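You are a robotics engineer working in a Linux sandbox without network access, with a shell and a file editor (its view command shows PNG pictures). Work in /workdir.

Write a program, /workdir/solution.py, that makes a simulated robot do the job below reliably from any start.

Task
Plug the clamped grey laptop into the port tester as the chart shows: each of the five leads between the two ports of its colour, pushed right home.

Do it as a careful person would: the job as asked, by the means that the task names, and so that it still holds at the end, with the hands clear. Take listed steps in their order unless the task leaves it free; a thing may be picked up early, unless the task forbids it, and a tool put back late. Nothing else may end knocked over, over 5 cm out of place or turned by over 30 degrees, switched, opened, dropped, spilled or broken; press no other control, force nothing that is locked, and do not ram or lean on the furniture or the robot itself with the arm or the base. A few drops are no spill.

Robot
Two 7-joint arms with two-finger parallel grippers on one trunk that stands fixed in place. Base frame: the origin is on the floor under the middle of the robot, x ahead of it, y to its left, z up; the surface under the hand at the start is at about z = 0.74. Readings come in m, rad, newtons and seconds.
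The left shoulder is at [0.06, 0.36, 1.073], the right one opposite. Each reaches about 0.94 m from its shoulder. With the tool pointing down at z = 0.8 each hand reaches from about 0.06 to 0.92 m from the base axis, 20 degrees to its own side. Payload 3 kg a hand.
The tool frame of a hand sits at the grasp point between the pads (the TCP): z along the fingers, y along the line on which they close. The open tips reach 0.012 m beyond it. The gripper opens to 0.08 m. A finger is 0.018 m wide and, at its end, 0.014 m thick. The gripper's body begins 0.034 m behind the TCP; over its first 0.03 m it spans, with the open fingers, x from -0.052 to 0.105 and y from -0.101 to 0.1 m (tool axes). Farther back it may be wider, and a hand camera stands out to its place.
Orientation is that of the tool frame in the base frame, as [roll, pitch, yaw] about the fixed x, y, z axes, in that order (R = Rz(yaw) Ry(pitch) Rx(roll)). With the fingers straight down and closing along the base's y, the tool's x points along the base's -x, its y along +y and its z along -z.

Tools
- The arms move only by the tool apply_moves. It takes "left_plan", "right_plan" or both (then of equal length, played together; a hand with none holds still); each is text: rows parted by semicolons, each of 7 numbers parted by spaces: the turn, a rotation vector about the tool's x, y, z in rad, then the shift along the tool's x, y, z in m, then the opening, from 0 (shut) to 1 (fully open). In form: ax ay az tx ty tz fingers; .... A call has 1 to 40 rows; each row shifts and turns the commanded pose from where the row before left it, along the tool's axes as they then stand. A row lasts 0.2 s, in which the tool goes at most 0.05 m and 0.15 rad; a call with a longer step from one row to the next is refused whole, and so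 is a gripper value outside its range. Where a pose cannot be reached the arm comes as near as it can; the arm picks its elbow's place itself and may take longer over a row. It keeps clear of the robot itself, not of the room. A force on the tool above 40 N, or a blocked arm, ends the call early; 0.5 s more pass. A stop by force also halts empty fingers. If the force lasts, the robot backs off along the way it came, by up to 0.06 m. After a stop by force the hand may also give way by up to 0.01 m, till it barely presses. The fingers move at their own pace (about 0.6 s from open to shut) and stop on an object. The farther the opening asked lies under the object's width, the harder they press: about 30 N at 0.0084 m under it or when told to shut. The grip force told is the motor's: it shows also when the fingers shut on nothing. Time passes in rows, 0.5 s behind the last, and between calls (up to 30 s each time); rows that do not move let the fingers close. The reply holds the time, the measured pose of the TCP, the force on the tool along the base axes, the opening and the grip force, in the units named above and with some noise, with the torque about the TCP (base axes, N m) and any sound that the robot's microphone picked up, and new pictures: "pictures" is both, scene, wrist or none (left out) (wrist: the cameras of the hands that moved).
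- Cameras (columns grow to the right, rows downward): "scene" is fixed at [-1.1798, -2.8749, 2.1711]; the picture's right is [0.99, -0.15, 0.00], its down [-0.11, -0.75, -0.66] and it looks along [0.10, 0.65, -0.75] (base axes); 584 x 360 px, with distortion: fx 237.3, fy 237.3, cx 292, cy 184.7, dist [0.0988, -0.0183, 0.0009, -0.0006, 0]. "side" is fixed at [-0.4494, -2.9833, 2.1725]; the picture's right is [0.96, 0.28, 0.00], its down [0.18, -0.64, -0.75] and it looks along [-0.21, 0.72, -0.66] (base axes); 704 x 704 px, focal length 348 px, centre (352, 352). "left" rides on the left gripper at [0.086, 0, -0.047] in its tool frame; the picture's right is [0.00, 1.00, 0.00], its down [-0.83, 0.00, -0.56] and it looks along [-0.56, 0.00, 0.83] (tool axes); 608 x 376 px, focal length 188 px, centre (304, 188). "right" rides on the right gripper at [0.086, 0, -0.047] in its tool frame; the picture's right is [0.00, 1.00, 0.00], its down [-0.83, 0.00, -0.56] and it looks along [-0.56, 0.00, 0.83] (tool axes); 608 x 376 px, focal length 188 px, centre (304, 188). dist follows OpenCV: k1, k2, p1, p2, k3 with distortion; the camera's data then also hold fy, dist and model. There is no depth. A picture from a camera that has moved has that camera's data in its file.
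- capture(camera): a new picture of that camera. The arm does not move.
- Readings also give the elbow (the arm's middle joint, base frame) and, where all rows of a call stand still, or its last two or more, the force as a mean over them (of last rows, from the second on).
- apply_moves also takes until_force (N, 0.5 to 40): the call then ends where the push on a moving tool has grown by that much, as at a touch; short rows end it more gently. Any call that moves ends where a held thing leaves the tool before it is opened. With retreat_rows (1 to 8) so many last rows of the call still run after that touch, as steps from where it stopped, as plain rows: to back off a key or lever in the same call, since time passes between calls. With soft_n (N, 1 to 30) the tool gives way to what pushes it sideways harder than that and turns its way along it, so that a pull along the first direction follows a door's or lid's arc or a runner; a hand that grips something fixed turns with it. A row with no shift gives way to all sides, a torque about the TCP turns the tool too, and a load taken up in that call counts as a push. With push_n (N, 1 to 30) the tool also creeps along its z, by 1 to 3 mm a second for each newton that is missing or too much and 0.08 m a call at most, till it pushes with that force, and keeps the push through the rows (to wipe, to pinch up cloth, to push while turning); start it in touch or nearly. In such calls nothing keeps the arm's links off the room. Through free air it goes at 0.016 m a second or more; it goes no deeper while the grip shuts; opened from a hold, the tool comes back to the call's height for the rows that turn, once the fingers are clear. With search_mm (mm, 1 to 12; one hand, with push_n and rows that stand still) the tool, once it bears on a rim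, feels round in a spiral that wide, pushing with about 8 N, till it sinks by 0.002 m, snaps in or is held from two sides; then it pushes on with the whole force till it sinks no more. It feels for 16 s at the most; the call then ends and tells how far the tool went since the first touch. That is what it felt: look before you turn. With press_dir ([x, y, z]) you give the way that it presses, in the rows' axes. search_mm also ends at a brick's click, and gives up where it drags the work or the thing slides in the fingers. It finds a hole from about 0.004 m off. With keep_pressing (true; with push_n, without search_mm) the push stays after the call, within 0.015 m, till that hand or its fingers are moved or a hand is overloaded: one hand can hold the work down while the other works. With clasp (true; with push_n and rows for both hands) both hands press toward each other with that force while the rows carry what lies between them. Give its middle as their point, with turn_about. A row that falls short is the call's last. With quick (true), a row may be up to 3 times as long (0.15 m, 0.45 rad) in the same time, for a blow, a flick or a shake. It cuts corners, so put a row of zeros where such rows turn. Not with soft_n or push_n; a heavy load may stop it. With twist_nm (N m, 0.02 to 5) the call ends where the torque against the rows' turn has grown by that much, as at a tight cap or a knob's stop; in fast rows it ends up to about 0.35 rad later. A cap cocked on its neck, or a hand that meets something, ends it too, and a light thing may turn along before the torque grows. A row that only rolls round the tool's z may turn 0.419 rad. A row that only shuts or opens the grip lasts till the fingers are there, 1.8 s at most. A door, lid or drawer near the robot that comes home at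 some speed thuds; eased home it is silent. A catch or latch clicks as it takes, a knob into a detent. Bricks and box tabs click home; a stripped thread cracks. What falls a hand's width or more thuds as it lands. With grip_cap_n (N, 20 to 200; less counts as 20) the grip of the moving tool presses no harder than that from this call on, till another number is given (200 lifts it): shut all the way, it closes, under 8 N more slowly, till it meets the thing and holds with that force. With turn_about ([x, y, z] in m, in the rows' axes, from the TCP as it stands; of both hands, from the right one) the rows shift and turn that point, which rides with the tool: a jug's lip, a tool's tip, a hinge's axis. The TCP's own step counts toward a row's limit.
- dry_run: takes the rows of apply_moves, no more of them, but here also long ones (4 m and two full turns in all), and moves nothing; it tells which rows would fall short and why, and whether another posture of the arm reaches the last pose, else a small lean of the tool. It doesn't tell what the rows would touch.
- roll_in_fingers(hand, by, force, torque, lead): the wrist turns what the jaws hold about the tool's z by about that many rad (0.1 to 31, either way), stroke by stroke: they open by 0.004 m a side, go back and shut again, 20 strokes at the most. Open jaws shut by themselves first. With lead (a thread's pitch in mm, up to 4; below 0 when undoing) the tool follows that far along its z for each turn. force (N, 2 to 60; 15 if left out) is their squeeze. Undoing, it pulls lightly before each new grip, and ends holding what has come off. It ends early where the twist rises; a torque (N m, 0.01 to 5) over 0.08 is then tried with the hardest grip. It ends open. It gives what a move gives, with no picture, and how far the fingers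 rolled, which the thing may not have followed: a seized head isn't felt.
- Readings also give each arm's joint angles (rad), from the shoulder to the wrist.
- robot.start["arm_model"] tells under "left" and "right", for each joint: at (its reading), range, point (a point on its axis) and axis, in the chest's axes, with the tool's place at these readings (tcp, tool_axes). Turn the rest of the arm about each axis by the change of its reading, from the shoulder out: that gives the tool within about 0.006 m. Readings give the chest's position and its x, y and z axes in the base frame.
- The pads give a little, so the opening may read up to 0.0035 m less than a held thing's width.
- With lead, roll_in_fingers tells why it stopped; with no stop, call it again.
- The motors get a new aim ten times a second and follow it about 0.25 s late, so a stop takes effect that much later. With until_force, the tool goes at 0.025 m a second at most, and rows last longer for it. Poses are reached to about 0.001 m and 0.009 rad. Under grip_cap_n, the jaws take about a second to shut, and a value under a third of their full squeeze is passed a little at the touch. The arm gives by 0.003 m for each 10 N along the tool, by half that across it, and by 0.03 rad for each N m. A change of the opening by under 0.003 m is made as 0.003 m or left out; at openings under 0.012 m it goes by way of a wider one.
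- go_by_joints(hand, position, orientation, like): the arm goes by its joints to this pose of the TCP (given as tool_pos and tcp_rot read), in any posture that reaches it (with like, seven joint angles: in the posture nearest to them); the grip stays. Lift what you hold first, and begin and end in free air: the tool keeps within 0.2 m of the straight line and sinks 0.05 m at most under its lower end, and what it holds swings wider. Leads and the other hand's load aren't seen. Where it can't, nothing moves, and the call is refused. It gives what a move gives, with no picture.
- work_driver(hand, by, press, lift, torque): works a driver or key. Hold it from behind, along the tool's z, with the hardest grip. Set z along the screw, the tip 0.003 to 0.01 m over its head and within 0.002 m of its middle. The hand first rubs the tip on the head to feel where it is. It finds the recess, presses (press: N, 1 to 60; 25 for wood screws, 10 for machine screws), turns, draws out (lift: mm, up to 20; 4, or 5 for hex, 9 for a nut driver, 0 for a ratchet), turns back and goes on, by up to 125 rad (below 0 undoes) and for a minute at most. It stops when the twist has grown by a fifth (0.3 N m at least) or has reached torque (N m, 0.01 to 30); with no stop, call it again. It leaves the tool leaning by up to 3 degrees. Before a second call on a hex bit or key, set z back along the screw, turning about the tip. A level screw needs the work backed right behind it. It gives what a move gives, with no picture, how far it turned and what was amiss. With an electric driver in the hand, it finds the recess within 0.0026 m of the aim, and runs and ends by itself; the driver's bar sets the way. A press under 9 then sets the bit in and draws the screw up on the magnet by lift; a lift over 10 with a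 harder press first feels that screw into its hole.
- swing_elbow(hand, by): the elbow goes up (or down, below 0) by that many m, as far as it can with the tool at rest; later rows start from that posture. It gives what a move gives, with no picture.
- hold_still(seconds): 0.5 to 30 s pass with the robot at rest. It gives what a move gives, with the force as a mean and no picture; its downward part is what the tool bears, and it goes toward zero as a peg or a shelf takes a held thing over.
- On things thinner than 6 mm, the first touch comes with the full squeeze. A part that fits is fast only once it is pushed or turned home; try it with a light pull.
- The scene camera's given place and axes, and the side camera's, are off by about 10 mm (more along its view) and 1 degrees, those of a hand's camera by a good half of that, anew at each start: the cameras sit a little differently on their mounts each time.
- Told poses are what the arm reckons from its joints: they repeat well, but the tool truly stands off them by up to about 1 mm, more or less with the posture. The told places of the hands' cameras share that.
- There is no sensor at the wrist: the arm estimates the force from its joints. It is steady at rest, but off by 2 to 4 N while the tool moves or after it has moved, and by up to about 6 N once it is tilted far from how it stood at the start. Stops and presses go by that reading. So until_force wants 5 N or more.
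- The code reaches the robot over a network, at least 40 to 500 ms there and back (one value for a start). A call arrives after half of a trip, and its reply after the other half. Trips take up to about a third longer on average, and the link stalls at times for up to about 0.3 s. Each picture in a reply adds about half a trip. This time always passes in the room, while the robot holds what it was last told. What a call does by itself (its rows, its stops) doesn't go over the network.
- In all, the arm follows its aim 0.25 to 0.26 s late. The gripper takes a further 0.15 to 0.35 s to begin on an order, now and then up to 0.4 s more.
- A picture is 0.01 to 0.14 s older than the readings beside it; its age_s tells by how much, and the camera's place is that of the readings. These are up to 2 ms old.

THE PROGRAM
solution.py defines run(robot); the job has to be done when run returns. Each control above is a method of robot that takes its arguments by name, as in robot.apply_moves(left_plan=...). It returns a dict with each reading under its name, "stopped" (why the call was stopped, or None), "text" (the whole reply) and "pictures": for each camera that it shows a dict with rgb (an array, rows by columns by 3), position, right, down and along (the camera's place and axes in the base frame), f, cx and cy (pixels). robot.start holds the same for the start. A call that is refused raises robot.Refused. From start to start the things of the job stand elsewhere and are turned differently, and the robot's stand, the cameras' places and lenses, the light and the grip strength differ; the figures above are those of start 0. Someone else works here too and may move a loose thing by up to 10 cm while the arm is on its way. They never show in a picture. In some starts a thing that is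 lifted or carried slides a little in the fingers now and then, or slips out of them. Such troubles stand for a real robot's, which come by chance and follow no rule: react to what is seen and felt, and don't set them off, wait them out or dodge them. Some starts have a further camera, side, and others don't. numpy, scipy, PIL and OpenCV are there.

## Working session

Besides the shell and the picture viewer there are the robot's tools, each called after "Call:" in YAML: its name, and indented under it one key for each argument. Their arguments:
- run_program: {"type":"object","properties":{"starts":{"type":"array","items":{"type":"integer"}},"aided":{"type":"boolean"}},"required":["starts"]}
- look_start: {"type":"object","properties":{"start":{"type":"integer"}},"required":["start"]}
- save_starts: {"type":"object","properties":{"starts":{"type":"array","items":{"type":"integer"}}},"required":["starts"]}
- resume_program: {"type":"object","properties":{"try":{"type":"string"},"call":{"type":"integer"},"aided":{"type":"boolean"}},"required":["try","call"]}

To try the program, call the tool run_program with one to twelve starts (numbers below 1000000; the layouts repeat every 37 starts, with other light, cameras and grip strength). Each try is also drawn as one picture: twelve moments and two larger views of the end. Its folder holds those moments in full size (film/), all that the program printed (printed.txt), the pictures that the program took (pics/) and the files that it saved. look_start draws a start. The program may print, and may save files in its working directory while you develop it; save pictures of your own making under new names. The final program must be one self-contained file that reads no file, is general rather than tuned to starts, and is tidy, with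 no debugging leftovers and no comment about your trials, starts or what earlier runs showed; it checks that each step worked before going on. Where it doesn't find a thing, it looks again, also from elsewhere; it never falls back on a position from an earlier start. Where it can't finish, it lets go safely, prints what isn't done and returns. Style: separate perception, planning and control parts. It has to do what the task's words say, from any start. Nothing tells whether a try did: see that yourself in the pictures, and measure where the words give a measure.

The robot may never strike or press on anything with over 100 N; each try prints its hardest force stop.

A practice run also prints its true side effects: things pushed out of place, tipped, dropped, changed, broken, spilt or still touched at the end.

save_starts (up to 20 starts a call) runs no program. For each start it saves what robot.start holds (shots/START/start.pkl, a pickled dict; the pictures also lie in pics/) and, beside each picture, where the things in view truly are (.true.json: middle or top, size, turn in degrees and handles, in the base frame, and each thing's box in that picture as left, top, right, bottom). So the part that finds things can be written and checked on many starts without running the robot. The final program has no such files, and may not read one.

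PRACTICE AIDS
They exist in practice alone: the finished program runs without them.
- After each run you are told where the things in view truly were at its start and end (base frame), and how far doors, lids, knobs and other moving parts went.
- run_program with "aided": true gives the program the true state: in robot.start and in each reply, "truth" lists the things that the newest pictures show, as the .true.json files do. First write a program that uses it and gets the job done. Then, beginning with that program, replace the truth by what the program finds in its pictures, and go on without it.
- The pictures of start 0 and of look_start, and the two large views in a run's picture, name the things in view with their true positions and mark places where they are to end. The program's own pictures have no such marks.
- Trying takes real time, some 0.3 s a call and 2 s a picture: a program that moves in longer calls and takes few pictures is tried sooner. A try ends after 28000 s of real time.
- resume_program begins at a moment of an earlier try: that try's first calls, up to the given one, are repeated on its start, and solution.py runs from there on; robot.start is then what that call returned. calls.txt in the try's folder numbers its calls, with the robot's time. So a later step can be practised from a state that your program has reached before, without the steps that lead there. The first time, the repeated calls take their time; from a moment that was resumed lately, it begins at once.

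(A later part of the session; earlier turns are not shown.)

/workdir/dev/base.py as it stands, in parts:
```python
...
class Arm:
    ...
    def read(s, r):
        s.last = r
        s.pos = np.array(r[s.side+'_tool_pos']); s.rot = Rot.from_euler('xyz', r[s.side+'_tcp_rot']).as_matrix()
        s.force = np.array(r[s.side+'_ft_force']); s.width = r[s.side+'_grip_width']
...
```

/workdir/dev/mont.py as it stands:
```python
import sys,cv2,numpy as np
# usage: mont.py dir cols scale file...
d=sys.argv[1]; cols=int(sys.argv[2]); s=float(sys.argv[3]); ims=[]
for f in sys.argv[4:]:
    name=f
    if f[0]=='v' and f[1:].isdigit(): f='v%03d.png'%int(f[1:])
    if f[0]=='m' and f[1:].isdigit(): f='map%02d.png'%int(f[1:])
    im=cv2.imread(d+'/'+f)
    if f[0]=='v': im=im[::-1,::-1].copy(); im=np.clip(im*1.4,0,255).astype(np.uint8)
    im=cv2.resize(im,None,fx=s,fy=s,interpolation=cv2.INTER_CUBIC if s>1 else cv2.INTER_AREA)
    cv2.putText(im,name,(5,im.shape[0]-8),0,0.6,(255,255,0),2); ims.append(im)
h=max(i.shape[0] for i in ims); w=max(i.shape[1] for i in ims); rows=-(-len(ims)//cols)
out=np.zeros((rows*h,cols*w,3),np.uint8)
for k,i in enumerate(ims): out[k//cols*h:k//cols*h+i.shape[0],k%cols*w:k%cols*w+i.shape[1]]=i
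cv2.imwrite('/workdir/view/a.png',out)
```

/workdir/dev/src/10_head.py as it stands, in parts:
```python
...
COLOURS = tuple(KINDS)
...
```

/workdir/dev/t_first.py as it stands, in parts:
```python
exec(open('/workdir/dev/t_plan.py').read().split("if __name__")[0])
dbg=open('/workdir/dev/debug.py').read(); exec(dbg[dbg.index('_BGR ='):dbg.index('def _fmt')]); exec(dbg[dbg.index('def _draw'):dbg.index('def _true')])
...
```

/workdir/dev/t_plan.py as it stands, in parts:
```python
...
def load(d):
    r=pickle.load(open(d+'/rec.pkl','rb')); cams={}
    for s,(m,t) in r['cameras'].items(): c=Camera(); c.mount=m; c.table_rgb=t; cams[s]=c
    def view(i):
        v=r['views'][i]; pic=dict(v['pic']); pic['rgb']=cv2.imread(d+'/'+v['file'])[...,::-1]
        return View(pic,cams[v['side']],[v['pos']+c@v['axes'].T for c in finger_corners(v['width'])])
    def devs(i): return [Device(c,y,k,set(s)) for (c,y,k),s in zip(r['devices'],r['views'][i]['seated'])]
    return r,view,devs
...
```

View /workdir/view/a.png

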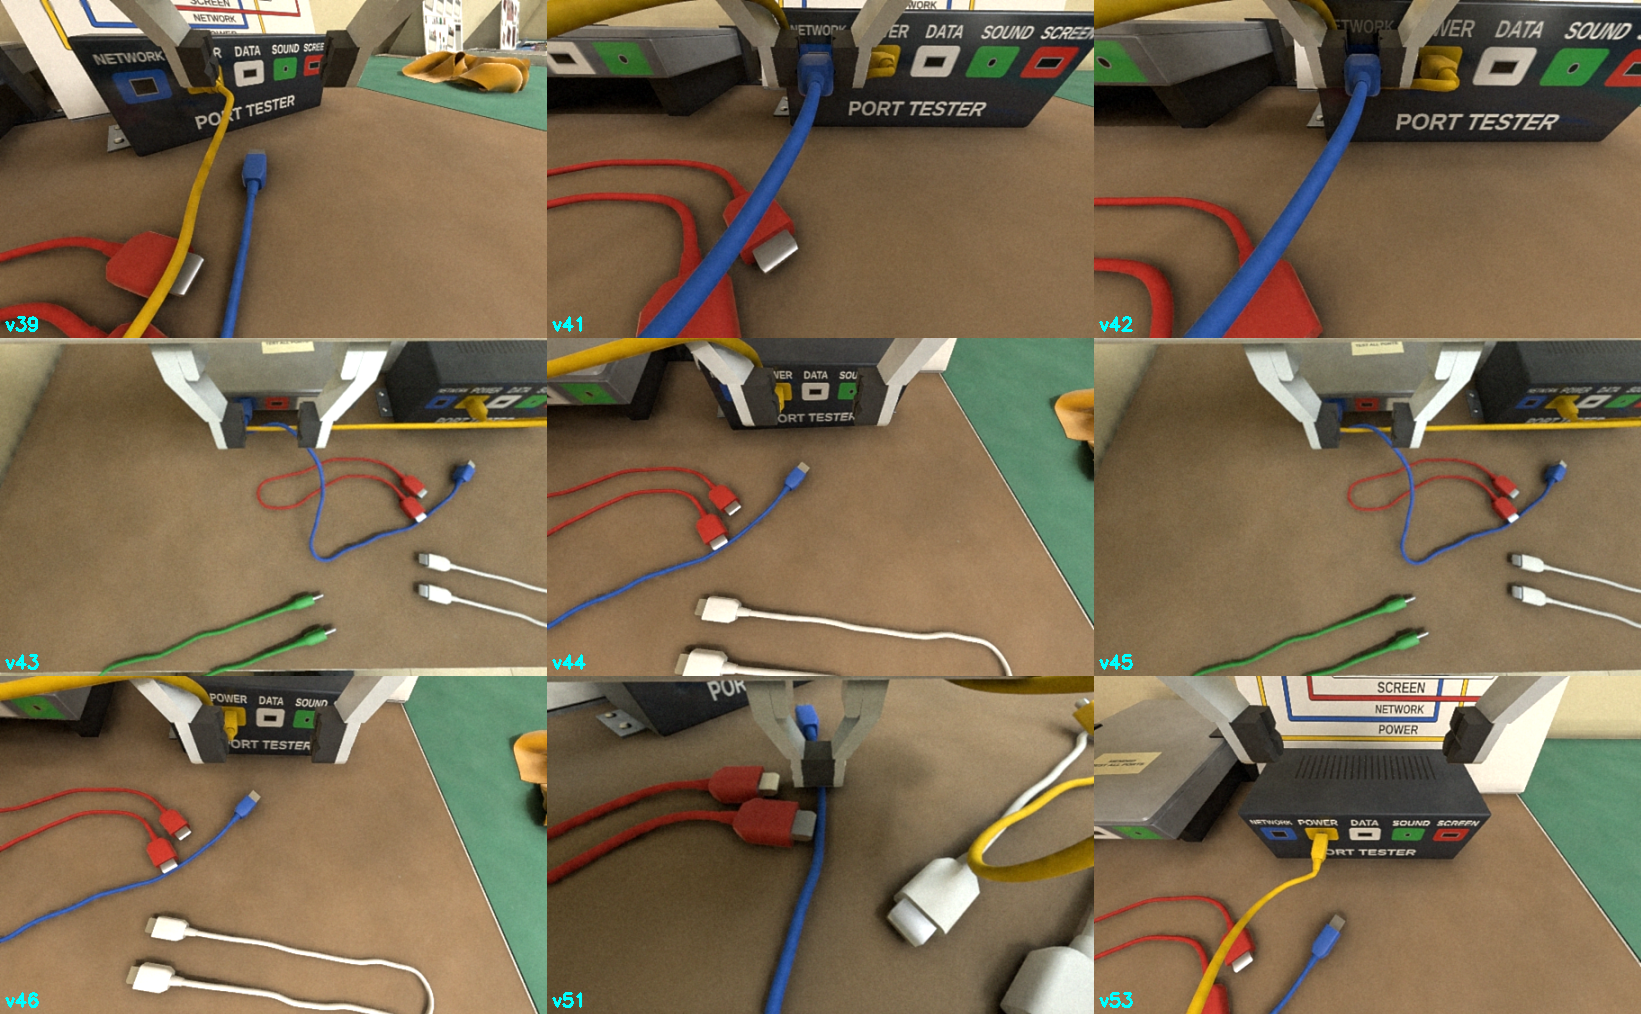

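```bash
cd /workdir; grep -n -A14 "STEP 22 " runs/024_start12/log.txt | cut -c1-200; grep -n -A12 "STEP 23 " runs/024_start12/log.txt | cut -c1-200;  python3 dev/mont.py runs/024_start12 3 0.9 v95 v96 v97 v98 v100 v103 v104 v105 v106 v107 v108 v110
```

```text
109: 561.9 STEP 22 pic 95 W0.91 g0.93 g0.83 
110-     insert white T right at [-0.178 -0.047] head -27 yaw -36 tilt 0.15 open 0.024 cost 0.78 0.78
111- 565.6 close up 0.7274 [-3.6 1.8 0] 4 0
112- 570.2 down [0 0.5 0.4] None 1
113- 571.4 grip 0.0159 [0.1 0.6 0.6] {v96 hand 6 -9 p0 ext0}
114- 583.8 carried 0.0158 None {v97 hand 6 -12 p28 port -33.8 -1.0 -1.7 ext21}
115- 603.1 search [-6.4 -4.6 -1.6] {v98 hand 7 -12 p50 port -0.8 -5.0 -3.7 ext30}
116- 627.4 nose 0.0157 0.016 {v99 hand 14 2 p59 ext34} j7 -1.468
117- 631.0 nose 0 0.016 {v100 hand 13 2 p57 ext33} j7 -1.454
118- 650.8 laid 0.016 stop 5 (right changed by as muc
119- 653.7 done False {} elbow 0.3482
120- 656.1 STEP 23 pic 103 W0.89 g0.89 g0.74 
121-     insert white T right at [-0.166 -0.099] head -24 yaw -33 tilt 0.15 open 0.024 cost 0.47 0.75
122- 659.7 close up 0.759 [-1.8 -3.1 6.5] 1.568 -0.2094
123- 663.7 down [-0.1 -0.1 1.1] None 0.4
120: 656.1 STEP 23 pic 103 W0.89 g0.89 g0.74 
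121-     insert white T right at [-0.166 -0.099] head -24 yaw -33 tilt 0.15 open 0.024 cost 0.47 0.75
122- 659.7 close up 0.759 [-1.8 -3.1 6.5] 1.568 -0.2094
123- 663.7 down [-0.1 -0.1 1.1] None 0.4
124- 664.9 grip 0.016 [-0 -0.1 1.5] {v104 hand 3 -12 p18 ext21}
125- 675.3 carried 0.016 None {v105 hand 3 -12 p18 port -34.8 1.0 -0.7 ext21}
126- 693.8 search [-3.2 2.2 -2.8] {v106 hand 2 -20 p43 port -2.8 2.0 -11.7 ext33}
127- 719.4 done False {} elbow 0.3481
128- 722.8 STEP 24 pic 109 W0.68 g0.86 g0.85 
129-     drag white T left at [-0.016 -0.162] head -51 yaw 11 tilt 0 open 0.019 cost 1.01 8.73
130- 728.0 STEP 25 pic 111 W0.68 g0.87 g0.86 
131-     drag white T left at [-0.017 -0.162] head -54 yaw -3 tilt 0 open 0.015 cost 0.07 8.72
132- 733.8 STEP 26 pic 113 W0.81 g0.87 g0.86 
```

View /workdir/view/a.png

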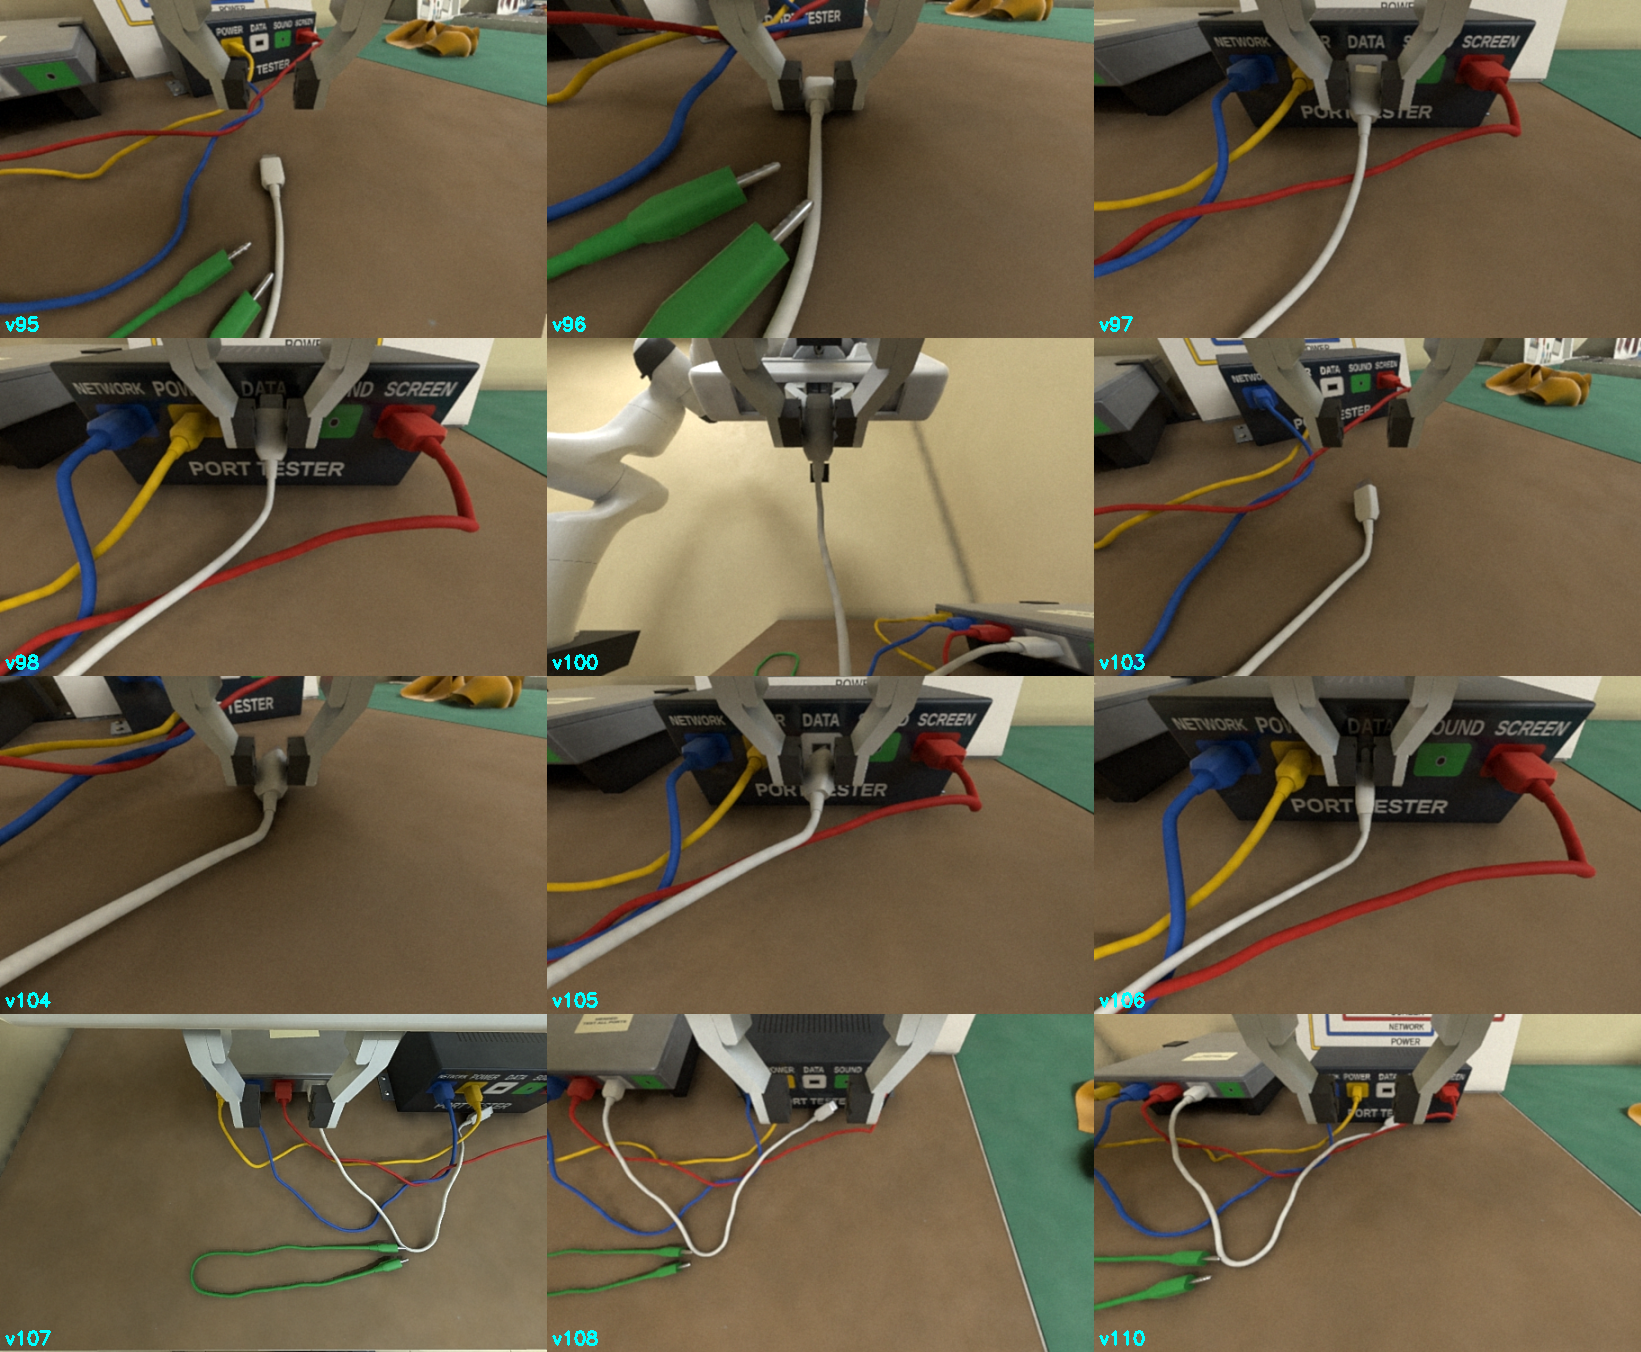

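```bash
cd /workdir; python3 dev/mont.py runs/024_start12 3 0.62 m22 m26 m27 m31 m39 m43 m47 m55 m75 m99 m121 m145;  sed -n 128,150p runs/024_start12/log.txt | cut -c1-200
```

```text
 722.8 STEP 24 pic 109 W0.68 g0.86 g0.85 
     drag white T left at [-0.016 -0.162] head -51 yaw 11 tilt 0 open 0.019 cost 1.01 8.73
 728.0 STEP 25 pic 111 W0.68 g0.87 g0.86 
     drag white T left at [-0.017 -0.162] head -54 yaw -3 tilt 0 open 0.015 cost 0.07 8.72
 733.8 STEP 26 pic 113 W0.81 g0.87 g0.86 
     drag white T left at [-0.015 -0.165] head -63 yaw -31 tilt 0 open 0.01 cost 7.32 12.32
 738.8 STEP 27 pic 115 W0.81 g0.87 g0.86 
     drag white T right at [-0.152 0.047] head 43 yaw 95 tilt 0 open 0.019 cost 0.21 7.07
 758.2 down [-0.3 -0.6 1.5] None 1
 759.6 grip 0.0031 [-0.1 -0.6 1.6] {v115 hand 110 38 p1 ext1}
 764.0 SNAG stop 5 (right changed by as muc [4.6 1.4 -0.3] 0.0032
 769.0 laid 0.0031 None
 772.2 done False {} elbow 0.36
 775.6 STEP 28 pic 118 
 778.5 STEP 29 pic 120 
 782.3 STEP 30 pic 122 W0.80
 786.4 STEP 31 pic 124 W0.80 
     drag white T left at [-0.159 0.049] head 44 yaw -85 tilt 0 open 0.015 cost 0.12 8.19
 806.5 down [0.5 0.2 1.3] None 1.2
 807.9 grip 0.0032 [0.6 0.1 1.4] {v124 hand 156 -4 p17 ext20}
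 813.0 SNAG stop 7 (left changed by as much [2.6 3.8 2.7] 0.0032
 818.4 laid 0.0032 None
 821.7 done False {} elbow 0.3621
```

View /workdir/view/a.png

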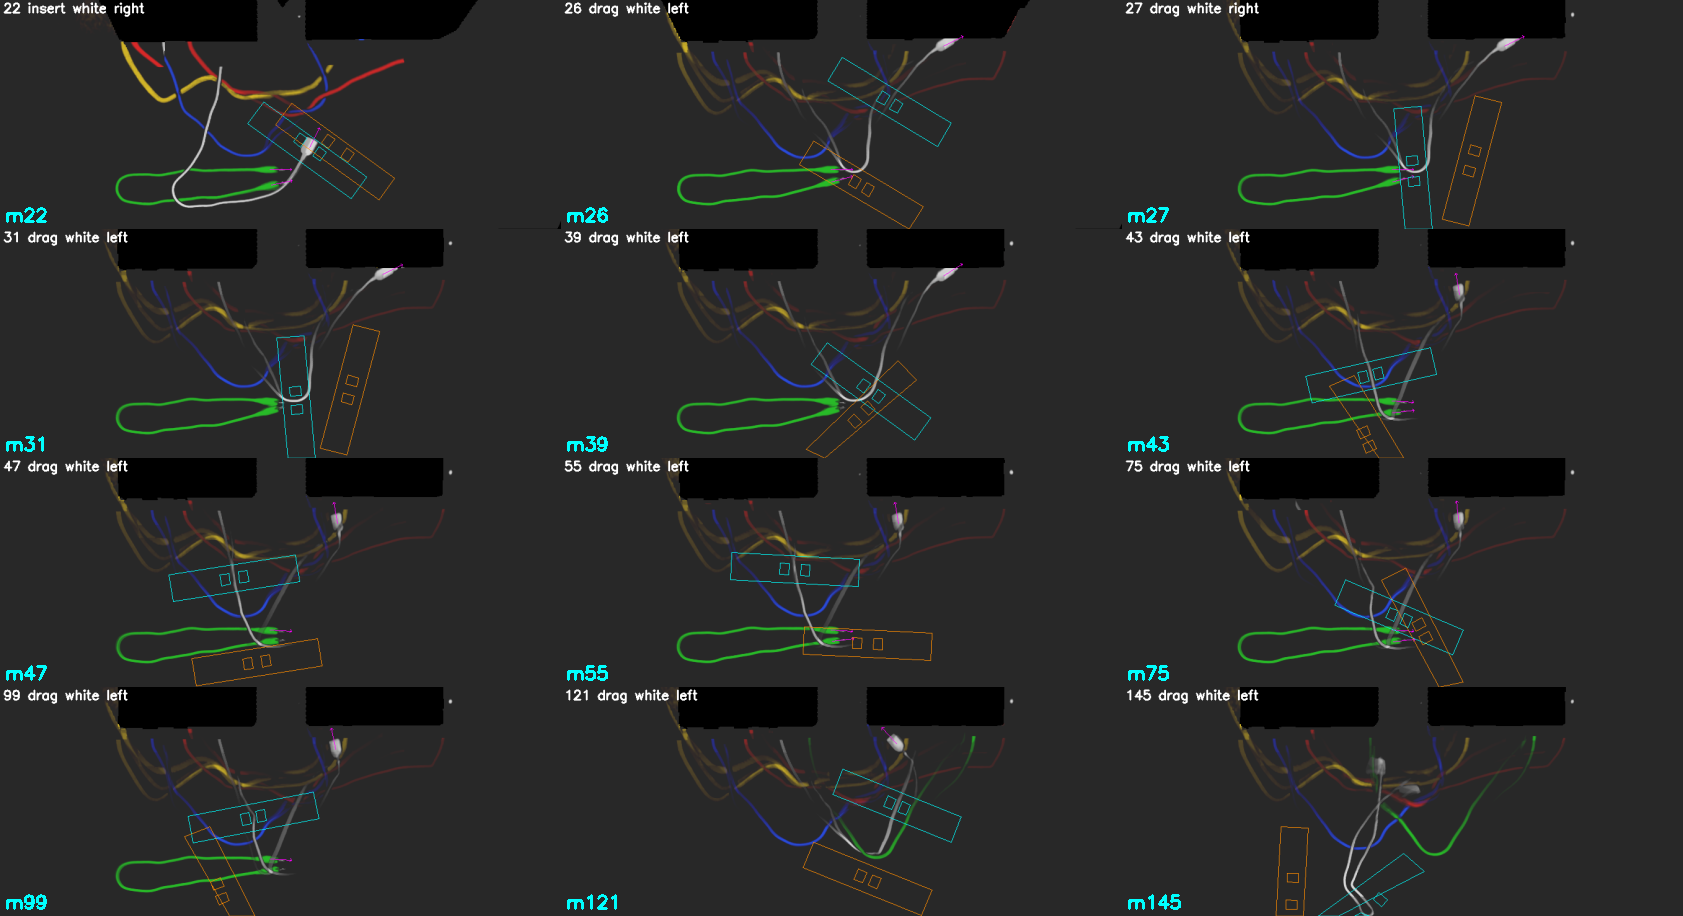

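```bash
cd /workdir; python3 dev/brief.py runs/024_start32 runs/024_start26 runs/024_start4 | cut -c1-230
```

```text
== runs/024_start32
 1 v14 n10 inse blu L r [-.009 -.004] h123 y87 t15 c3.4 q0.98 g15.1(p-26) sear(p-28 @-5,0,11) FAIL
 2 v20 n10 park blu T r [-.06 .192] h150 y15 t15 c5.0 q0.82 g13.1 OK
 3 v24 n10 inse blu T l [-.123 .201] h-162 y-144 t0 c0.9 q0.96 g13.4(p4) TURN sear! OK
 7 v38 n8 drag blu L r [-.089 .009] h99 y115 t0 c10.6 g3.2 <SNAG 2 [5.4 -1.2 0.8]> laid3.2 FAIL
11 v47 n8 inse yel L l [-.06 .063] h-42 y-24 t.3 c10.8 q0.96 g11.2(p-1) sear! OK
15 v59 n7 inse yel T r [-.1 .046] h-45 y-36 t0 c2.2 q0.91 g11.2(p-6) sear(p-6 @-3,1,2) regr(p-2 @-3,1,2) firm! OK
19 v73 n6 drag blu L l [.037 -.033] h-9 y-94 t0 c11.2 H5 g3.4 <SNAG 14 [5 0 1.5]> laid3.2 FAIL
23 v82 n6 drag blu L r [.048 .042] h12 y30 t.3 c10.4 g2.7 OK
24 v85 n7 inse blu L l [-.242 -.09] h39 y39 t0 c0.3 q0.97 g14.2(p-9) sear(p-14 @-10,2,6) FAIL
28 v97 n7 drag blu L l [-.03 .2] h-6 y60 t0 c10.3 H4 g2.9(p-20) OK
29 v100 n7 drag blu L l [-.153 -.042] h3 y19 t0 c5.0 H4 g0.0(p6) FAIL
30 v103 n7 inse blu L l [-.146 -.057] h-6 y-24 t0 c3.2 q0.89 H7 H5 g13.3(p-7) TURN sear! OK
31 v112 n6 inse red L l [-.166 -.03] h-126 y-126 t0 c4.4 q0.91 H11 H10 H11 FAIL
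32 v115 n6 inse whi L r [-.203 -.109] h99 y99 t0 c4.9 q0.95 g16.3 sear! OK
33 v121 n5 inse whi T r [-.148 -.092] h-21 y-21 t0 c0.5 q0.94 g16.3 sear! OK
37 v133 n3 inse gre L l [-.278 .141] h-99 y-99 t0 c0.3 q0.96 g9.2 sear! OK
41 v145 n2 drag gre T l [-.053 .067] h-21 y-8 t0 c8.0 g3.2(p3) <SNAG 3 [10.1 -1.7 1]> laid3.2 FAIL
45 v154 n2 drag gre T l [-.155 .029] h-97 y-49 t15 c9.0 g2.9(p3) OK
49 v163 n2 drag gre T l [-.144 -.013] h-83 y-24 t0 c8.6 g2.9(p-2) OK
50 v166 n3 inse gre T r [-.214 .129] h-78 y-51 t0 c0.7 q0.97 g8.8 sear! OK
54 v178 n2 drag red L r [-.159 .048] h-129 y54 t0 c10.8 H4 g0.0(p3) FAIL
58 v187 n2 park red T l [-.188 -.016] h-120 y-111 t0 c8.4 q0.91 H11 H12 H12 FAIL
62 v196 n2 inse red L l [-.188 -.016] h-120 y-111 t0 c8.8 q0.90 H11 H11 H11 FAIL
66 v205 n2 park red T r [-.188 -.016] h-120 y69 t0 c8.2 q0.96 H11 H11 H11 <STOP let_go at 40 N> FAIL
70 v214 n2 drag red T l [-.188 -.015] h-120 y-121 t0 c9.2 H5 g0.0(p2) FAIL
74 v223 n2 inse red L l [-.188 -.016] h-120 y-111 t0 c9.4 q0.90 H12 H12 H4 g20.0(p1) sear! OK
78 v235 n1 park red T r [-.155 -.039] h-123 y44 t0 c9.0 q0.77 H5 g20.4 OK
79 v239 n1 inse red T r [-.239 -.103] h-78 y-69 t0 c0.8 q0.94 g20.3(p-4) sear! OK
== runs/024_start26
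 1 v14 n10 drag red T r [-.102 -.043] h-108 y93 t0 c4.8 g2.7 OK
 2 v17 n10 inse red T r [-.107 -.044] h-69 y-65 t0 c2.1 q0.96 g20.3(p-16) sear(p-18 @-6,0,6) regr(p19 @-8,-1,-8) firm(p35 @-5,0,-14) behi(p-6 @-18,6,-46) rock(p-6 @-18,6,-46) rock(p-6 @-18,6,-46) rock(p-6 @-18,6,-46) rock(p-6 @-18
 3 v30 n10 inse blu L l [-.048 .014] h117 y72 t0 c1.9 q0.98 g14.0(p4) sear! OK
 4 v36 n9 drag blu T l [.023 .005] h15 y2 t15 c3.0 g2.7(p11) OK
 5 v39 n9 inse blu T r [-.071 .013] h-18 y-9 t0 c0.4 q0.97 g14.0(p12) sear! OK
 6 v45 n8 inse yel T r [-.1 .101] h-99 y-54 t0 c2.3 q0.97 g10.9 sear! OK
 7 v51 n7 inse yel L l [-.051 .085] h-12 y-3 t.3 c0.8 q0.97 g10.9(p-1) sear! OK
11 v63 n4 drag red T r [-.031 -.231] h-33 y-12 t0 c4.0 g2.7(p-6) OK
15 v72 n4 inse red T r [-.101 -.235] h21 y17 t0 c3.8 q0.99 g20.3(p-3) sear! OK
19 v84 n3 drag red L l [-.068 -.063] h-42 y33 t0 c5.2 g3.1 OK
23 v93 n3 inse red L l [-.158 -.111] h3 y7 t0 c0.6 q0.92 g20.3(p-13) sear(p-12 @-6,0,5) regr(p7 @-7,-1,-3) firm(p7 @-6,-1,-3) behi(p39 @-3,-5,-14) rock(p54 @1,-7,-19) rock(p64 @9,-9,-29) rock(p58 @12,-6,-29) rock(p58 @13,-7,-29) F
27 v112 n2 drag red L r [-.078 -.014] h-115 y69 t0 c10.7 g0.0(p16) FAIL
31 v121 n2 drag red L l [-0 .124] h74 y62 t.3 c10.2 g2.7(p13) OK
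35 v130 n3 inse red L l [-.246 -.107] h33 y11 t0 c0.8 q0.85 g20.3(p16) sear(p17 @-0,-1,16) FAIL
39 v142 n3 drag red L l [-.025 .104] h15 y-90 t0 c9.0 g0.0 FAIL
43 v151 n3 drag red L l [-.025 .104] h15 y70 t.3 c9.7 g2.7(p12) OK
47 v160 n3 inse red L l [-.136 .171] h42 y24 t0 c4.5 q0.94 H3 g20.7(p-1) sear(p-6 @-8,0,2) TURN sear! OK
51 v178 n3 inse gre L l [-.159 .054] h-105 y-114 t0 c5.9 q0.62 FAIL
55 v187 n3 drag gre L l [-.159 .054] h-105 y-73 t0 c6.2 g3.1(p5) OK
59 v196 n3 inse gre L l [-.175 0] h-168 y-159 t0 c1.7 q0.92 g9.4(p-5) sear(p-3 @-3,-1,1) regr(p-3 @-3,-1,1) firm! OK
60 v204 n3 park gre T l [-.119 .006] h-108 y-108 t0 c5.4 q0.97 g9.0 OK
61 v208 n3 inse gre T r [-.129 .046] h-51 y-42 t0 c2.3 q0.98 g9.0 sear! OK
62 v214 n2 drag whi L r [-.222 -.13] h111 y112 t0 c3.2 g2.7 OK
63 v217 n2 inse whi L l [-.235 -.15] h66 y51 t0 c0.2 q0.90 g16.0 sear! OK
64 v223 n1 inse whi T r [-.179 -.118] h-33 y-40 t0 c0.2 q0.88 g16.0 sear! OK
== runs/024_start4
 1 v14 n10 inse blu L l [-.085 -.034] h60 y24 t0 c0.9 q0.96 g13.9 sear! OK
 2 v20 n9 park blu T l [-.037 -.047] h96 y-57 t15 c3.4 q0.95 g13.9 OK
 6 v30 n8 inse blu T r [-.114 .002] h99 y99 t0 c0.5 q0.96 g14.3(p-9) sear(p-9 @-5,-0,3) regr(p-3 @-5,1,1) firm! OK
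10 v44 n8 inse yel L l [-.076 .047] h-123 y-114 t0 c1.9 q0.94 g10.9 sear! OK
11 v50 n7 inse yel T l [-.108 .068] h-120 y-129 t0 c4.3 q0.89 H4 g10.9 sear! OK
12 v56 n6 inse whi L l [-.217 -.048] h171 y-167 t0 c1.8 q0.80 g15.8 sear! OK
16 v68 n4 drag whi T l [-.062 .014] h-10 y11 t0 c11.1 H8 H6 H10 FAIL
20 v76 n2 drag whi T l [-.072 .005] h-43 y-152 t0 c15.2 H11 H5 g0.0(p9) FAIL
24 v85 n3 inse whi T l [-.188 .021] h-144 y-135 t0 c4.4 q0.76 H11 H11 H11 FAIL
28 v94 n3 park whi T r [-.187 .022] h-147 y42 t0 c6.7 q0.66 FAIL
32 v103 n3 inse whi T l [-.186 .022] h-147 y-147 t0 c8.1 q0.82 H11 H11 H11 FAIL
36 v112 n3 park whi T l [-.187 .022] h-147 y-138 t0 c8.2 q0.75 H11 H11 H11 FAIL
40 v121 n3 inse whi T l [-.185 .022] h-147 y-147 t0 c11.6 q0.82 H11 H11 H11 FAIL
44 v130 n3 drag whi T r [-.131 -.087] h-151 y27 t.3 c8.7 H4 g3.4 OK
48 v139 n3 inse whi T r [-.177 .023] h-156 y167 t0 c8.4 q0.83 H4 g16.1(p-6) sear(p-12 @-4,1,5) FAIL
52 v151 n4 inse whi T l [-.058 -.127] h-24 y21 t.3 c5.6 q0.79 g8.7(p6) TURN laid8.7 FAIL
56 v166 n4 inse whi T l [-.116 -.162] h-21 y-12 t0 c2.2 q0.83 g9.6(p10) TURN sear! OK
60 v180 n3 inse gre T l [-.288 .078] h-102 y-102 t0 c3.4 q0.98 g9.0 sear! OK
64 v192 n2 inse gre L l [-.261 .038] h42 y42 t0 c0.5 q0.95 g9.0 sear! OK
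68 v204 n0 drag red L l [-.214 .101] h-104 y-107 t0 c5.7 g3.1 OK
72 v213 n1 drag red L l [-.206 .064] h-111 y-107 t0 c3.5 g2.2 OK
73 v216 n2 inse red L l [-.198 .123] h-108 y-117 t0 c0.5 q0.92 g20.1 sear! OK
74 v222 n1 inse red T l [-.228 .08] h-87 y-91 t15 c0.4 q0.93 g20.1 sear! OK
```

```bash
cd /workdir; python3 dev/brief.py -b runs/024_start13 runs/024_start14 runs/024_start18 runs/024_start21 runs/024_start7 | cut -c1-260; grep -h ELB runs/024_*/log.txt | head
```

```text
== runs/024_start13
 3 v24 n9 drag blu T l [.033 -.014] h-12 y-9 t0 c3.6 g0.0(p10) FAIL
 8 v45 n7 inse yel L l [-.046 .068] h-12 y-3 t.3 c1.5 q0.96 g10.7(p-2) sear(p-61 @3,-3,-3) FAIL
12 v57 n7 drag yel L r [-.03 .235] h24 y57 t15 c8.9 g0.0(p-27) FAIL
35 v129 n1 drag yel L l [-.047 .213] h39 y30 t.3 c9.4 g3.3(p1) <SNAG 3 [3.5 2 2.1]> laid3.3 FAIL
39 v138 n1 drag yel L l [-.036 .194] h30 y32 t15 c9.7 g3.7(p-6) <SNAG 3 [5.8 1 2.1]> laid4.4 FAIL
43 v147 n1 drag yel L l [-.053 .21] h36 y38 t15 c10.6 g4.1(p-8) <SNAG 3 [6.4 2.1 1.7]> laid4.4 FAIL
== runs/024_start14
 7 v35 n8 inse yel T l [-.089 .113] h-90 y-54 t0 c4.2 q0.95 g11.9(p-4) sear(p-2 @-6,1,1) regr(p15 @-6,0,-6) firm(p16 @-6,0,-6) behi(p58 @3,6,-19) rock(p50 @0,2,-21) rock(p50 @0,2,-21) rock(p50 @-1,2,-21) rock(p50 @0,2,-21) FAIL
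13 v65 n7 drag yel L l [-.023 .103] h15 y13 t15 c4.1 g3.0 <SNAG 23 [4 4.5 1.3]> laid3.0 FAIL
== runs/024_start18
 2 v20 n9 inse yel L l [-.049 -.056] h-30 y-30 t.3 c0.8 q0.88 g10.8(p5) sear(p12 @-1,0,-1) regr(p12 @-1,0,-1) firm(p12 @-1,0,-1) behi(p11 @-1,0,-1) rock(p13 @-1,0,-1) rock(p13 @-1,0,-1) rock(p13 @-1,0,-1) rock(p13 @-1,0,-1) TURN laid11.1 FAIL
19 v103 n3 inse red T r [-.201 .044] h-24 y-20 t15 c4.0 q0.80 g20.1 <SNAG 16 [1.9 7.5 -0.6]> c20.1 <SNAG 13 [5.4 -1.5 -2.8]> laid20.1 FAIL
21 v110 n3 drag red T l [-.207 .036] h30 y31 t0 c4.2 H5 g0.0(p10) FAIL
== runs/024_start21
 9 v46 n7 inse blu T l [-.085 -.1] h-39 y-39 t.3 c0.8 q0.96 g14.1 sear(p0 @-12,-4,2) <SNAG 21 [6 -3.2 -4.5]> <SNAG 13 [2.4 5.2 -3.2]> laid14.1 FAIL
28 v112 n1 drag red L l [-.164 .024] h-87 y-73 t0 c5.5 g2.7 laid2.7 <STOP let_go at 47 N> OK
== runs/024_start7
 4 v32 n7 inse blu T l [-.084 -.089] h-15 y-15 t.3 c1.1 q0.96 H4 g15.9 <SNAG 3 [3.7 -2.4 -5.4]> <SNAG 6 [8.2 1.6 -6.7]> laid15.1 FAIL
  55.0 ELB 0.428 come_down [0.55 0.4  0.75] -1.4
 753.3 ELB 0.437 travel [0.55 0.18 0.9 ] 0.0
```

```bash
cd /workdir; cat dev/lib.py | head -60; cat dev/t_plan.py | head -40; ls runs | wc -l; du -sh runs; python3 - <<'E'
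import pickle
r=pickle.load(open('runs/024_start12/rec.pkl','rb'))
v=r['views'][97]
print(v['caller'], v.keys())
tr=v['truth']; th=tr['things'] if isinstance(tr,dict) else tr
for t in th:
    if t['name'].startswith('white'): print(t)
E
```

```text
import glob,pickle,json,time,sys
for _f in sorted(glob.glob('/workdir/dev/src/*.py')): exec(compile(open(_f).read(),_f,'exec'))
BGR={'yellow':(0,220,255),'blue':(255,90,30),'red':(30,30,255),'white':(255,255,255),'green':(40,220,40)}
def true_plugs(truth):
    th=truth['things'] if isinstance(truth,dict) else truth
    return [(t['name'].split()[0],np.array(t['centre']),np.radians(t['yaw']+90),t.get('tilt'),t.get('foot_top_z')) for t in th if t['name'].endswith('plug')]
def draw_survey(sv,plugs):
    im=np.zeros(sv.seen.shape+(3,),np.float32)+40*sv.seen[...,None]
    for c in COLOURS: im=np.maximum(im,sv.maps[c][...,None]*np.float32(BGR[c])*0.8)
    im=np.ascontiguousarray(im.astype(np.uint8))
    px=lambda p:tuple(int(v) for v in sv.cells(np.asarray(p))[::-1])
    for p in plugs:
        cv2.arrowedLine(im,px(p.position),px(p.position+0.035*heading_vector(p.heading)),(255,0,255),1)
        if p.cord is not None:
            for q in p.cord[::2]: cv2.circle(im,px(q),0,(0,0,0),-1)
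    return im[::-1,::-1].copy()
exec(open('/workdir/dev/lib.py').read())
def load(d):
    r=pickle.load(open(d+'/rec.pkl','rb')); cams={}
    for s,(m,t) in r['cameras'].items(): c=Camera(); c.mount=m; c.table_rgb=t; cams[s]=c
    def view(i):
        v=r['views'][i]; pic=dict(v['pic']); pic['rgb']=cv2.imread(d+'/'+v['file'])[...,::-1]
        return View(pic,cams[v['side']],[v['pos']+c@v['axes'].T for c in finger_corners(v['width'])])
    def devs(i): return [Device(c,y,k,set(s)) for (c,y,k),s in zip(r['devices'],r['views'][i]['seated'])]
    return r,view,devs
if __name__=='__main__':
  for d in sys.argv[1:]:
    r,view,devs=load(d)
    I=[i for i,v in enumerate(r['views']) if v['caller'] in('survey','<listcomp>','look_over_table') and v['side']=='left']
    for i in I[:18:2]:
        D=devs(i); t0=time.time(); sv=Survey([view(i),view(i+1)],D)
        want=Counter(c for c in COLOURS for x in D if c not in x.seated)
        leads=[p for c,n in want.items() if (p:=sv.find_plugs(c,n,[]))]; t1=time.time()
        st=choose_step(leads,sv,D,[]); t2=time.time()
        hid=[p for c in want if (p:=sv.find_hidden_plugs(c))]; sh=choose_step(hid,sv,D,[])
        print(i,sum(want.values()),' '.join('%s%.2f' % (p.colour[0] if p.shape == KINDS[p.colour] else p.colour[0].upper(), p.quality) for p in sum(leads,[])),'%.1f %.1f %.1fs'%(t1-t0,t2-t1,time.time()-t2),st and (st.action,st.plug.colour,st.grasp.side,round(st.cost,1)),sh and (sh.plug.colour,round(sh.cost,1)))
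75
6.2G	runs
_true dict_keys(['side', 'pic', 'file', 'truth', 'pos', 'axes', 'width', 'caller', 't', 'step', 'seated'])
{'name': 'white data lead', 'centre': [0.629, 0.058, 0.762], 'corners': [[0.545, 0.048, 0.744], [0.711, -0.079, 0.782], [0.742, 0.183, 0.792], [0.55, 0.086, 0.754]], 'top_z': 0.793}
{'name': 'white data plug', 'centre': [0.729, -0.08, 0.791], 'size': [0.017, 0.01, 0.045], 'yaw': -89.0, 'tilt': 118, 'foot_top_z': [0.776, 0.807]}
{'name': 'white data plug', 'centre': [0.763, 0.183, 0.792], 'size': [0.017, 0.01, 0.045], 'yaw': -89.0, 'tilt': 90, 'foot_top_z': [0.787, 0.797]}
```

```bash
cd /workdir; cat > dev/inhand.py <<'E'
exec(open('/workdir/dev/t_plan.py').read().split("if __name__")[0])
import re,os
def samples(pattern, stages=('grip','carried')):
    out=[]
    for d in sorted(glob.glob(pattern)):
        if not os.path.exists(d+'/rec.pkl'): continue
        colour=None; act=None
        for line in open(d+'/log.txt'):
            m=re.match(r'\s+(insert|park|drag) (\w+) ',line)
            if m: act,colour=m.groups()
            m=re.match(r'\s*[\d.]+ (\w+) .*\{v(\d+) hand (\S+) (\S+) p(\S+)',line)
            if m and m[1] in stages and act!='drag' and abs(float(m[3]))<20:
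                out.append((d,int(m[2]),colour,m[1],float(m[3]),float(m[4]),float(m[5])))
    return out
if __name__=='__main__':
    S=samples('runs/02[2-4]_*',('carried',))
    print(len(S)); P=np.array([s[6] for s in S]); print(np.histogram(P,[-90,-20,-12,-8,-4,4,8,12,20,90]))
    rows=[]
    for c in COLOURS:
        L=sorted([s for s in S if s[2]==c],key=lambda s:s[6]); idx=[0,1,3,len(L)//2,len(L)//2+1,len(L)-4,len(L)-2,len(L)-1]
        row=[]
        for i in idx:
            s=L[i]; im=cv2.imread('%s/v%03d.png'%(s[0],s[1]))[35:145,259:349]
            im=cv2.resize(im,None,fx=2.2,fy=2.2,interpolation=cv2.INTER_CUBIC); cv2.putText(im,'p%d %d %d'%(s[6],s[4],s[5]),(3,235),0,0.6,(0,255,255),2); row.append(im)
        rows.append(np.hstack(row))
    cv2.imwrite('view/a.png',np.vstack(rows))
E
python3 dev/inhand.py
```

```text
373
(array([  1,   4,   8,  16, 314,  20,   3,   5,   2]), array([-90, -20, -12,  -8,  -4,   4,   8,  12,  20,  90]))
```

View /workdir/view/a.png

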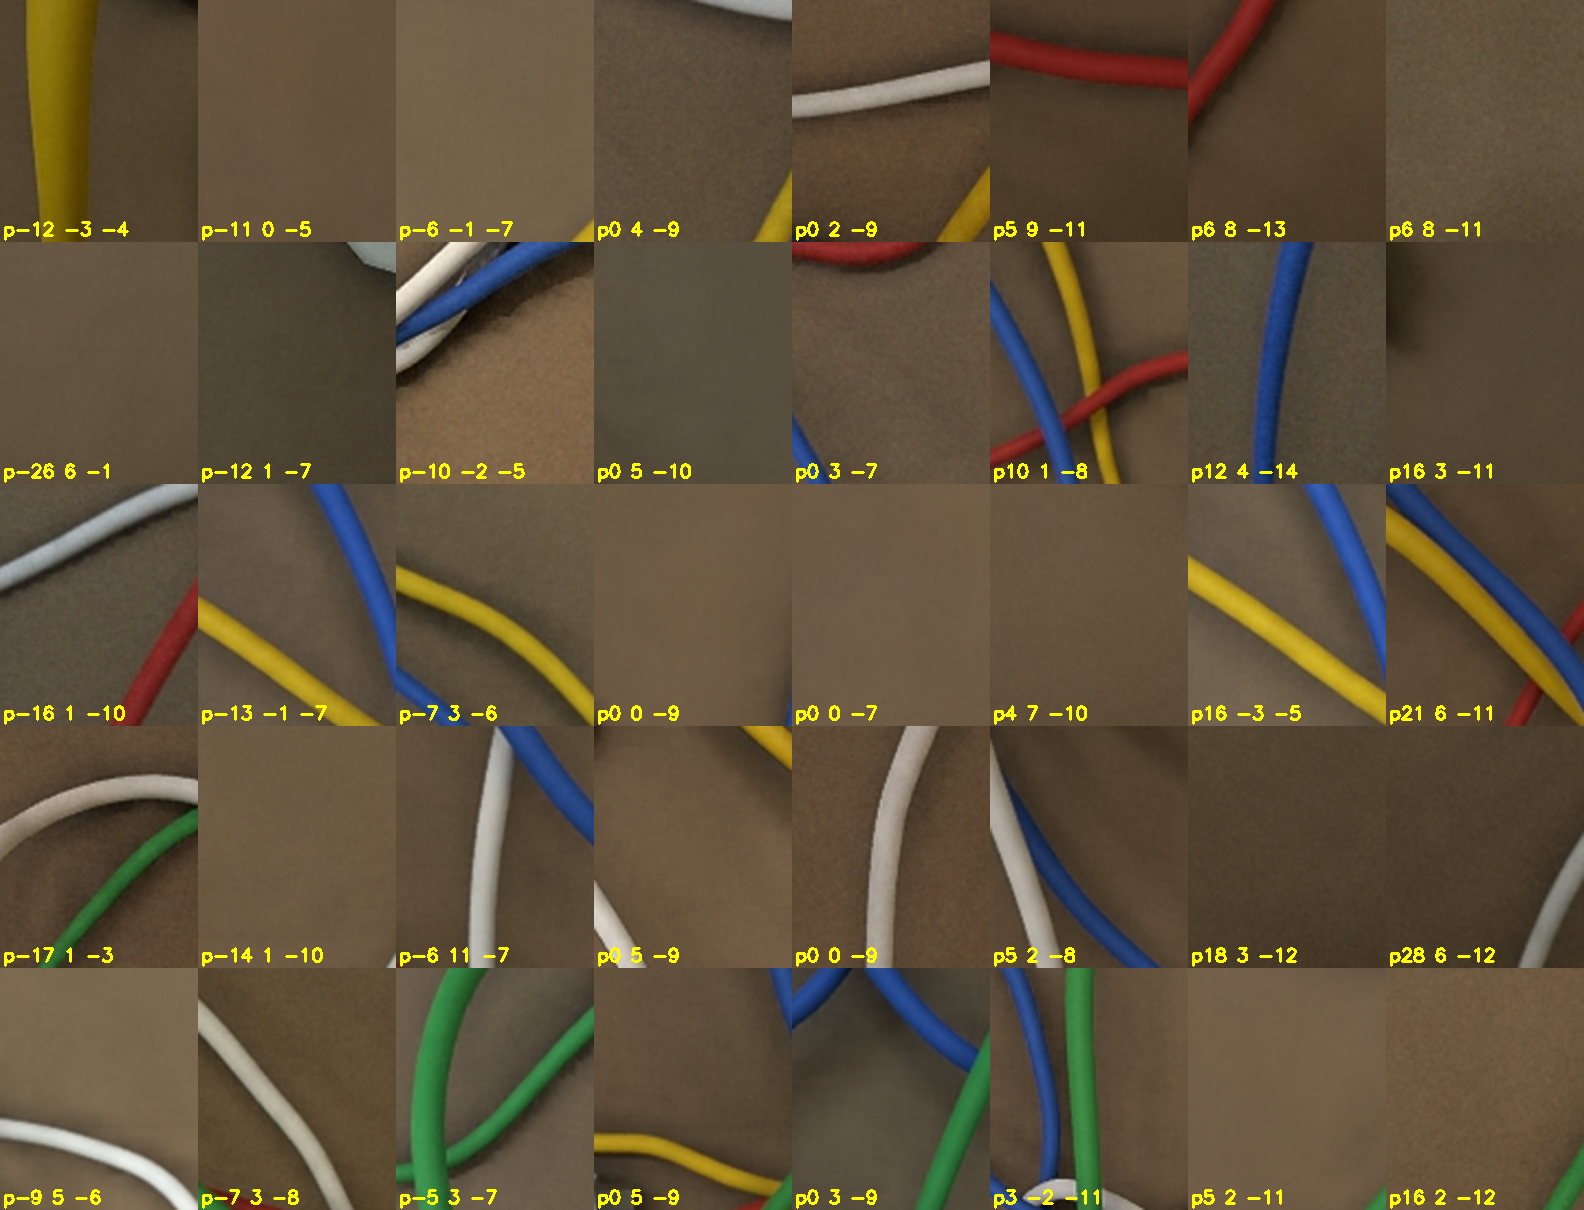

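```bash
cd /workdir; sed -i 's/(s\[0\],s\[1\]))\[35:145,259:349\]/(s[0],s[1]))[::-1,::-1][35:145,259:349]/' dev/inhand.py; python3 dev/inhand.py
```

```text
373
(array([  1,   4,   8,  16, 314,  20,   3,   5,   2]), array([-90, -20, -12,  -8,  -4,   4,   8,  12,  20,  90]))
```

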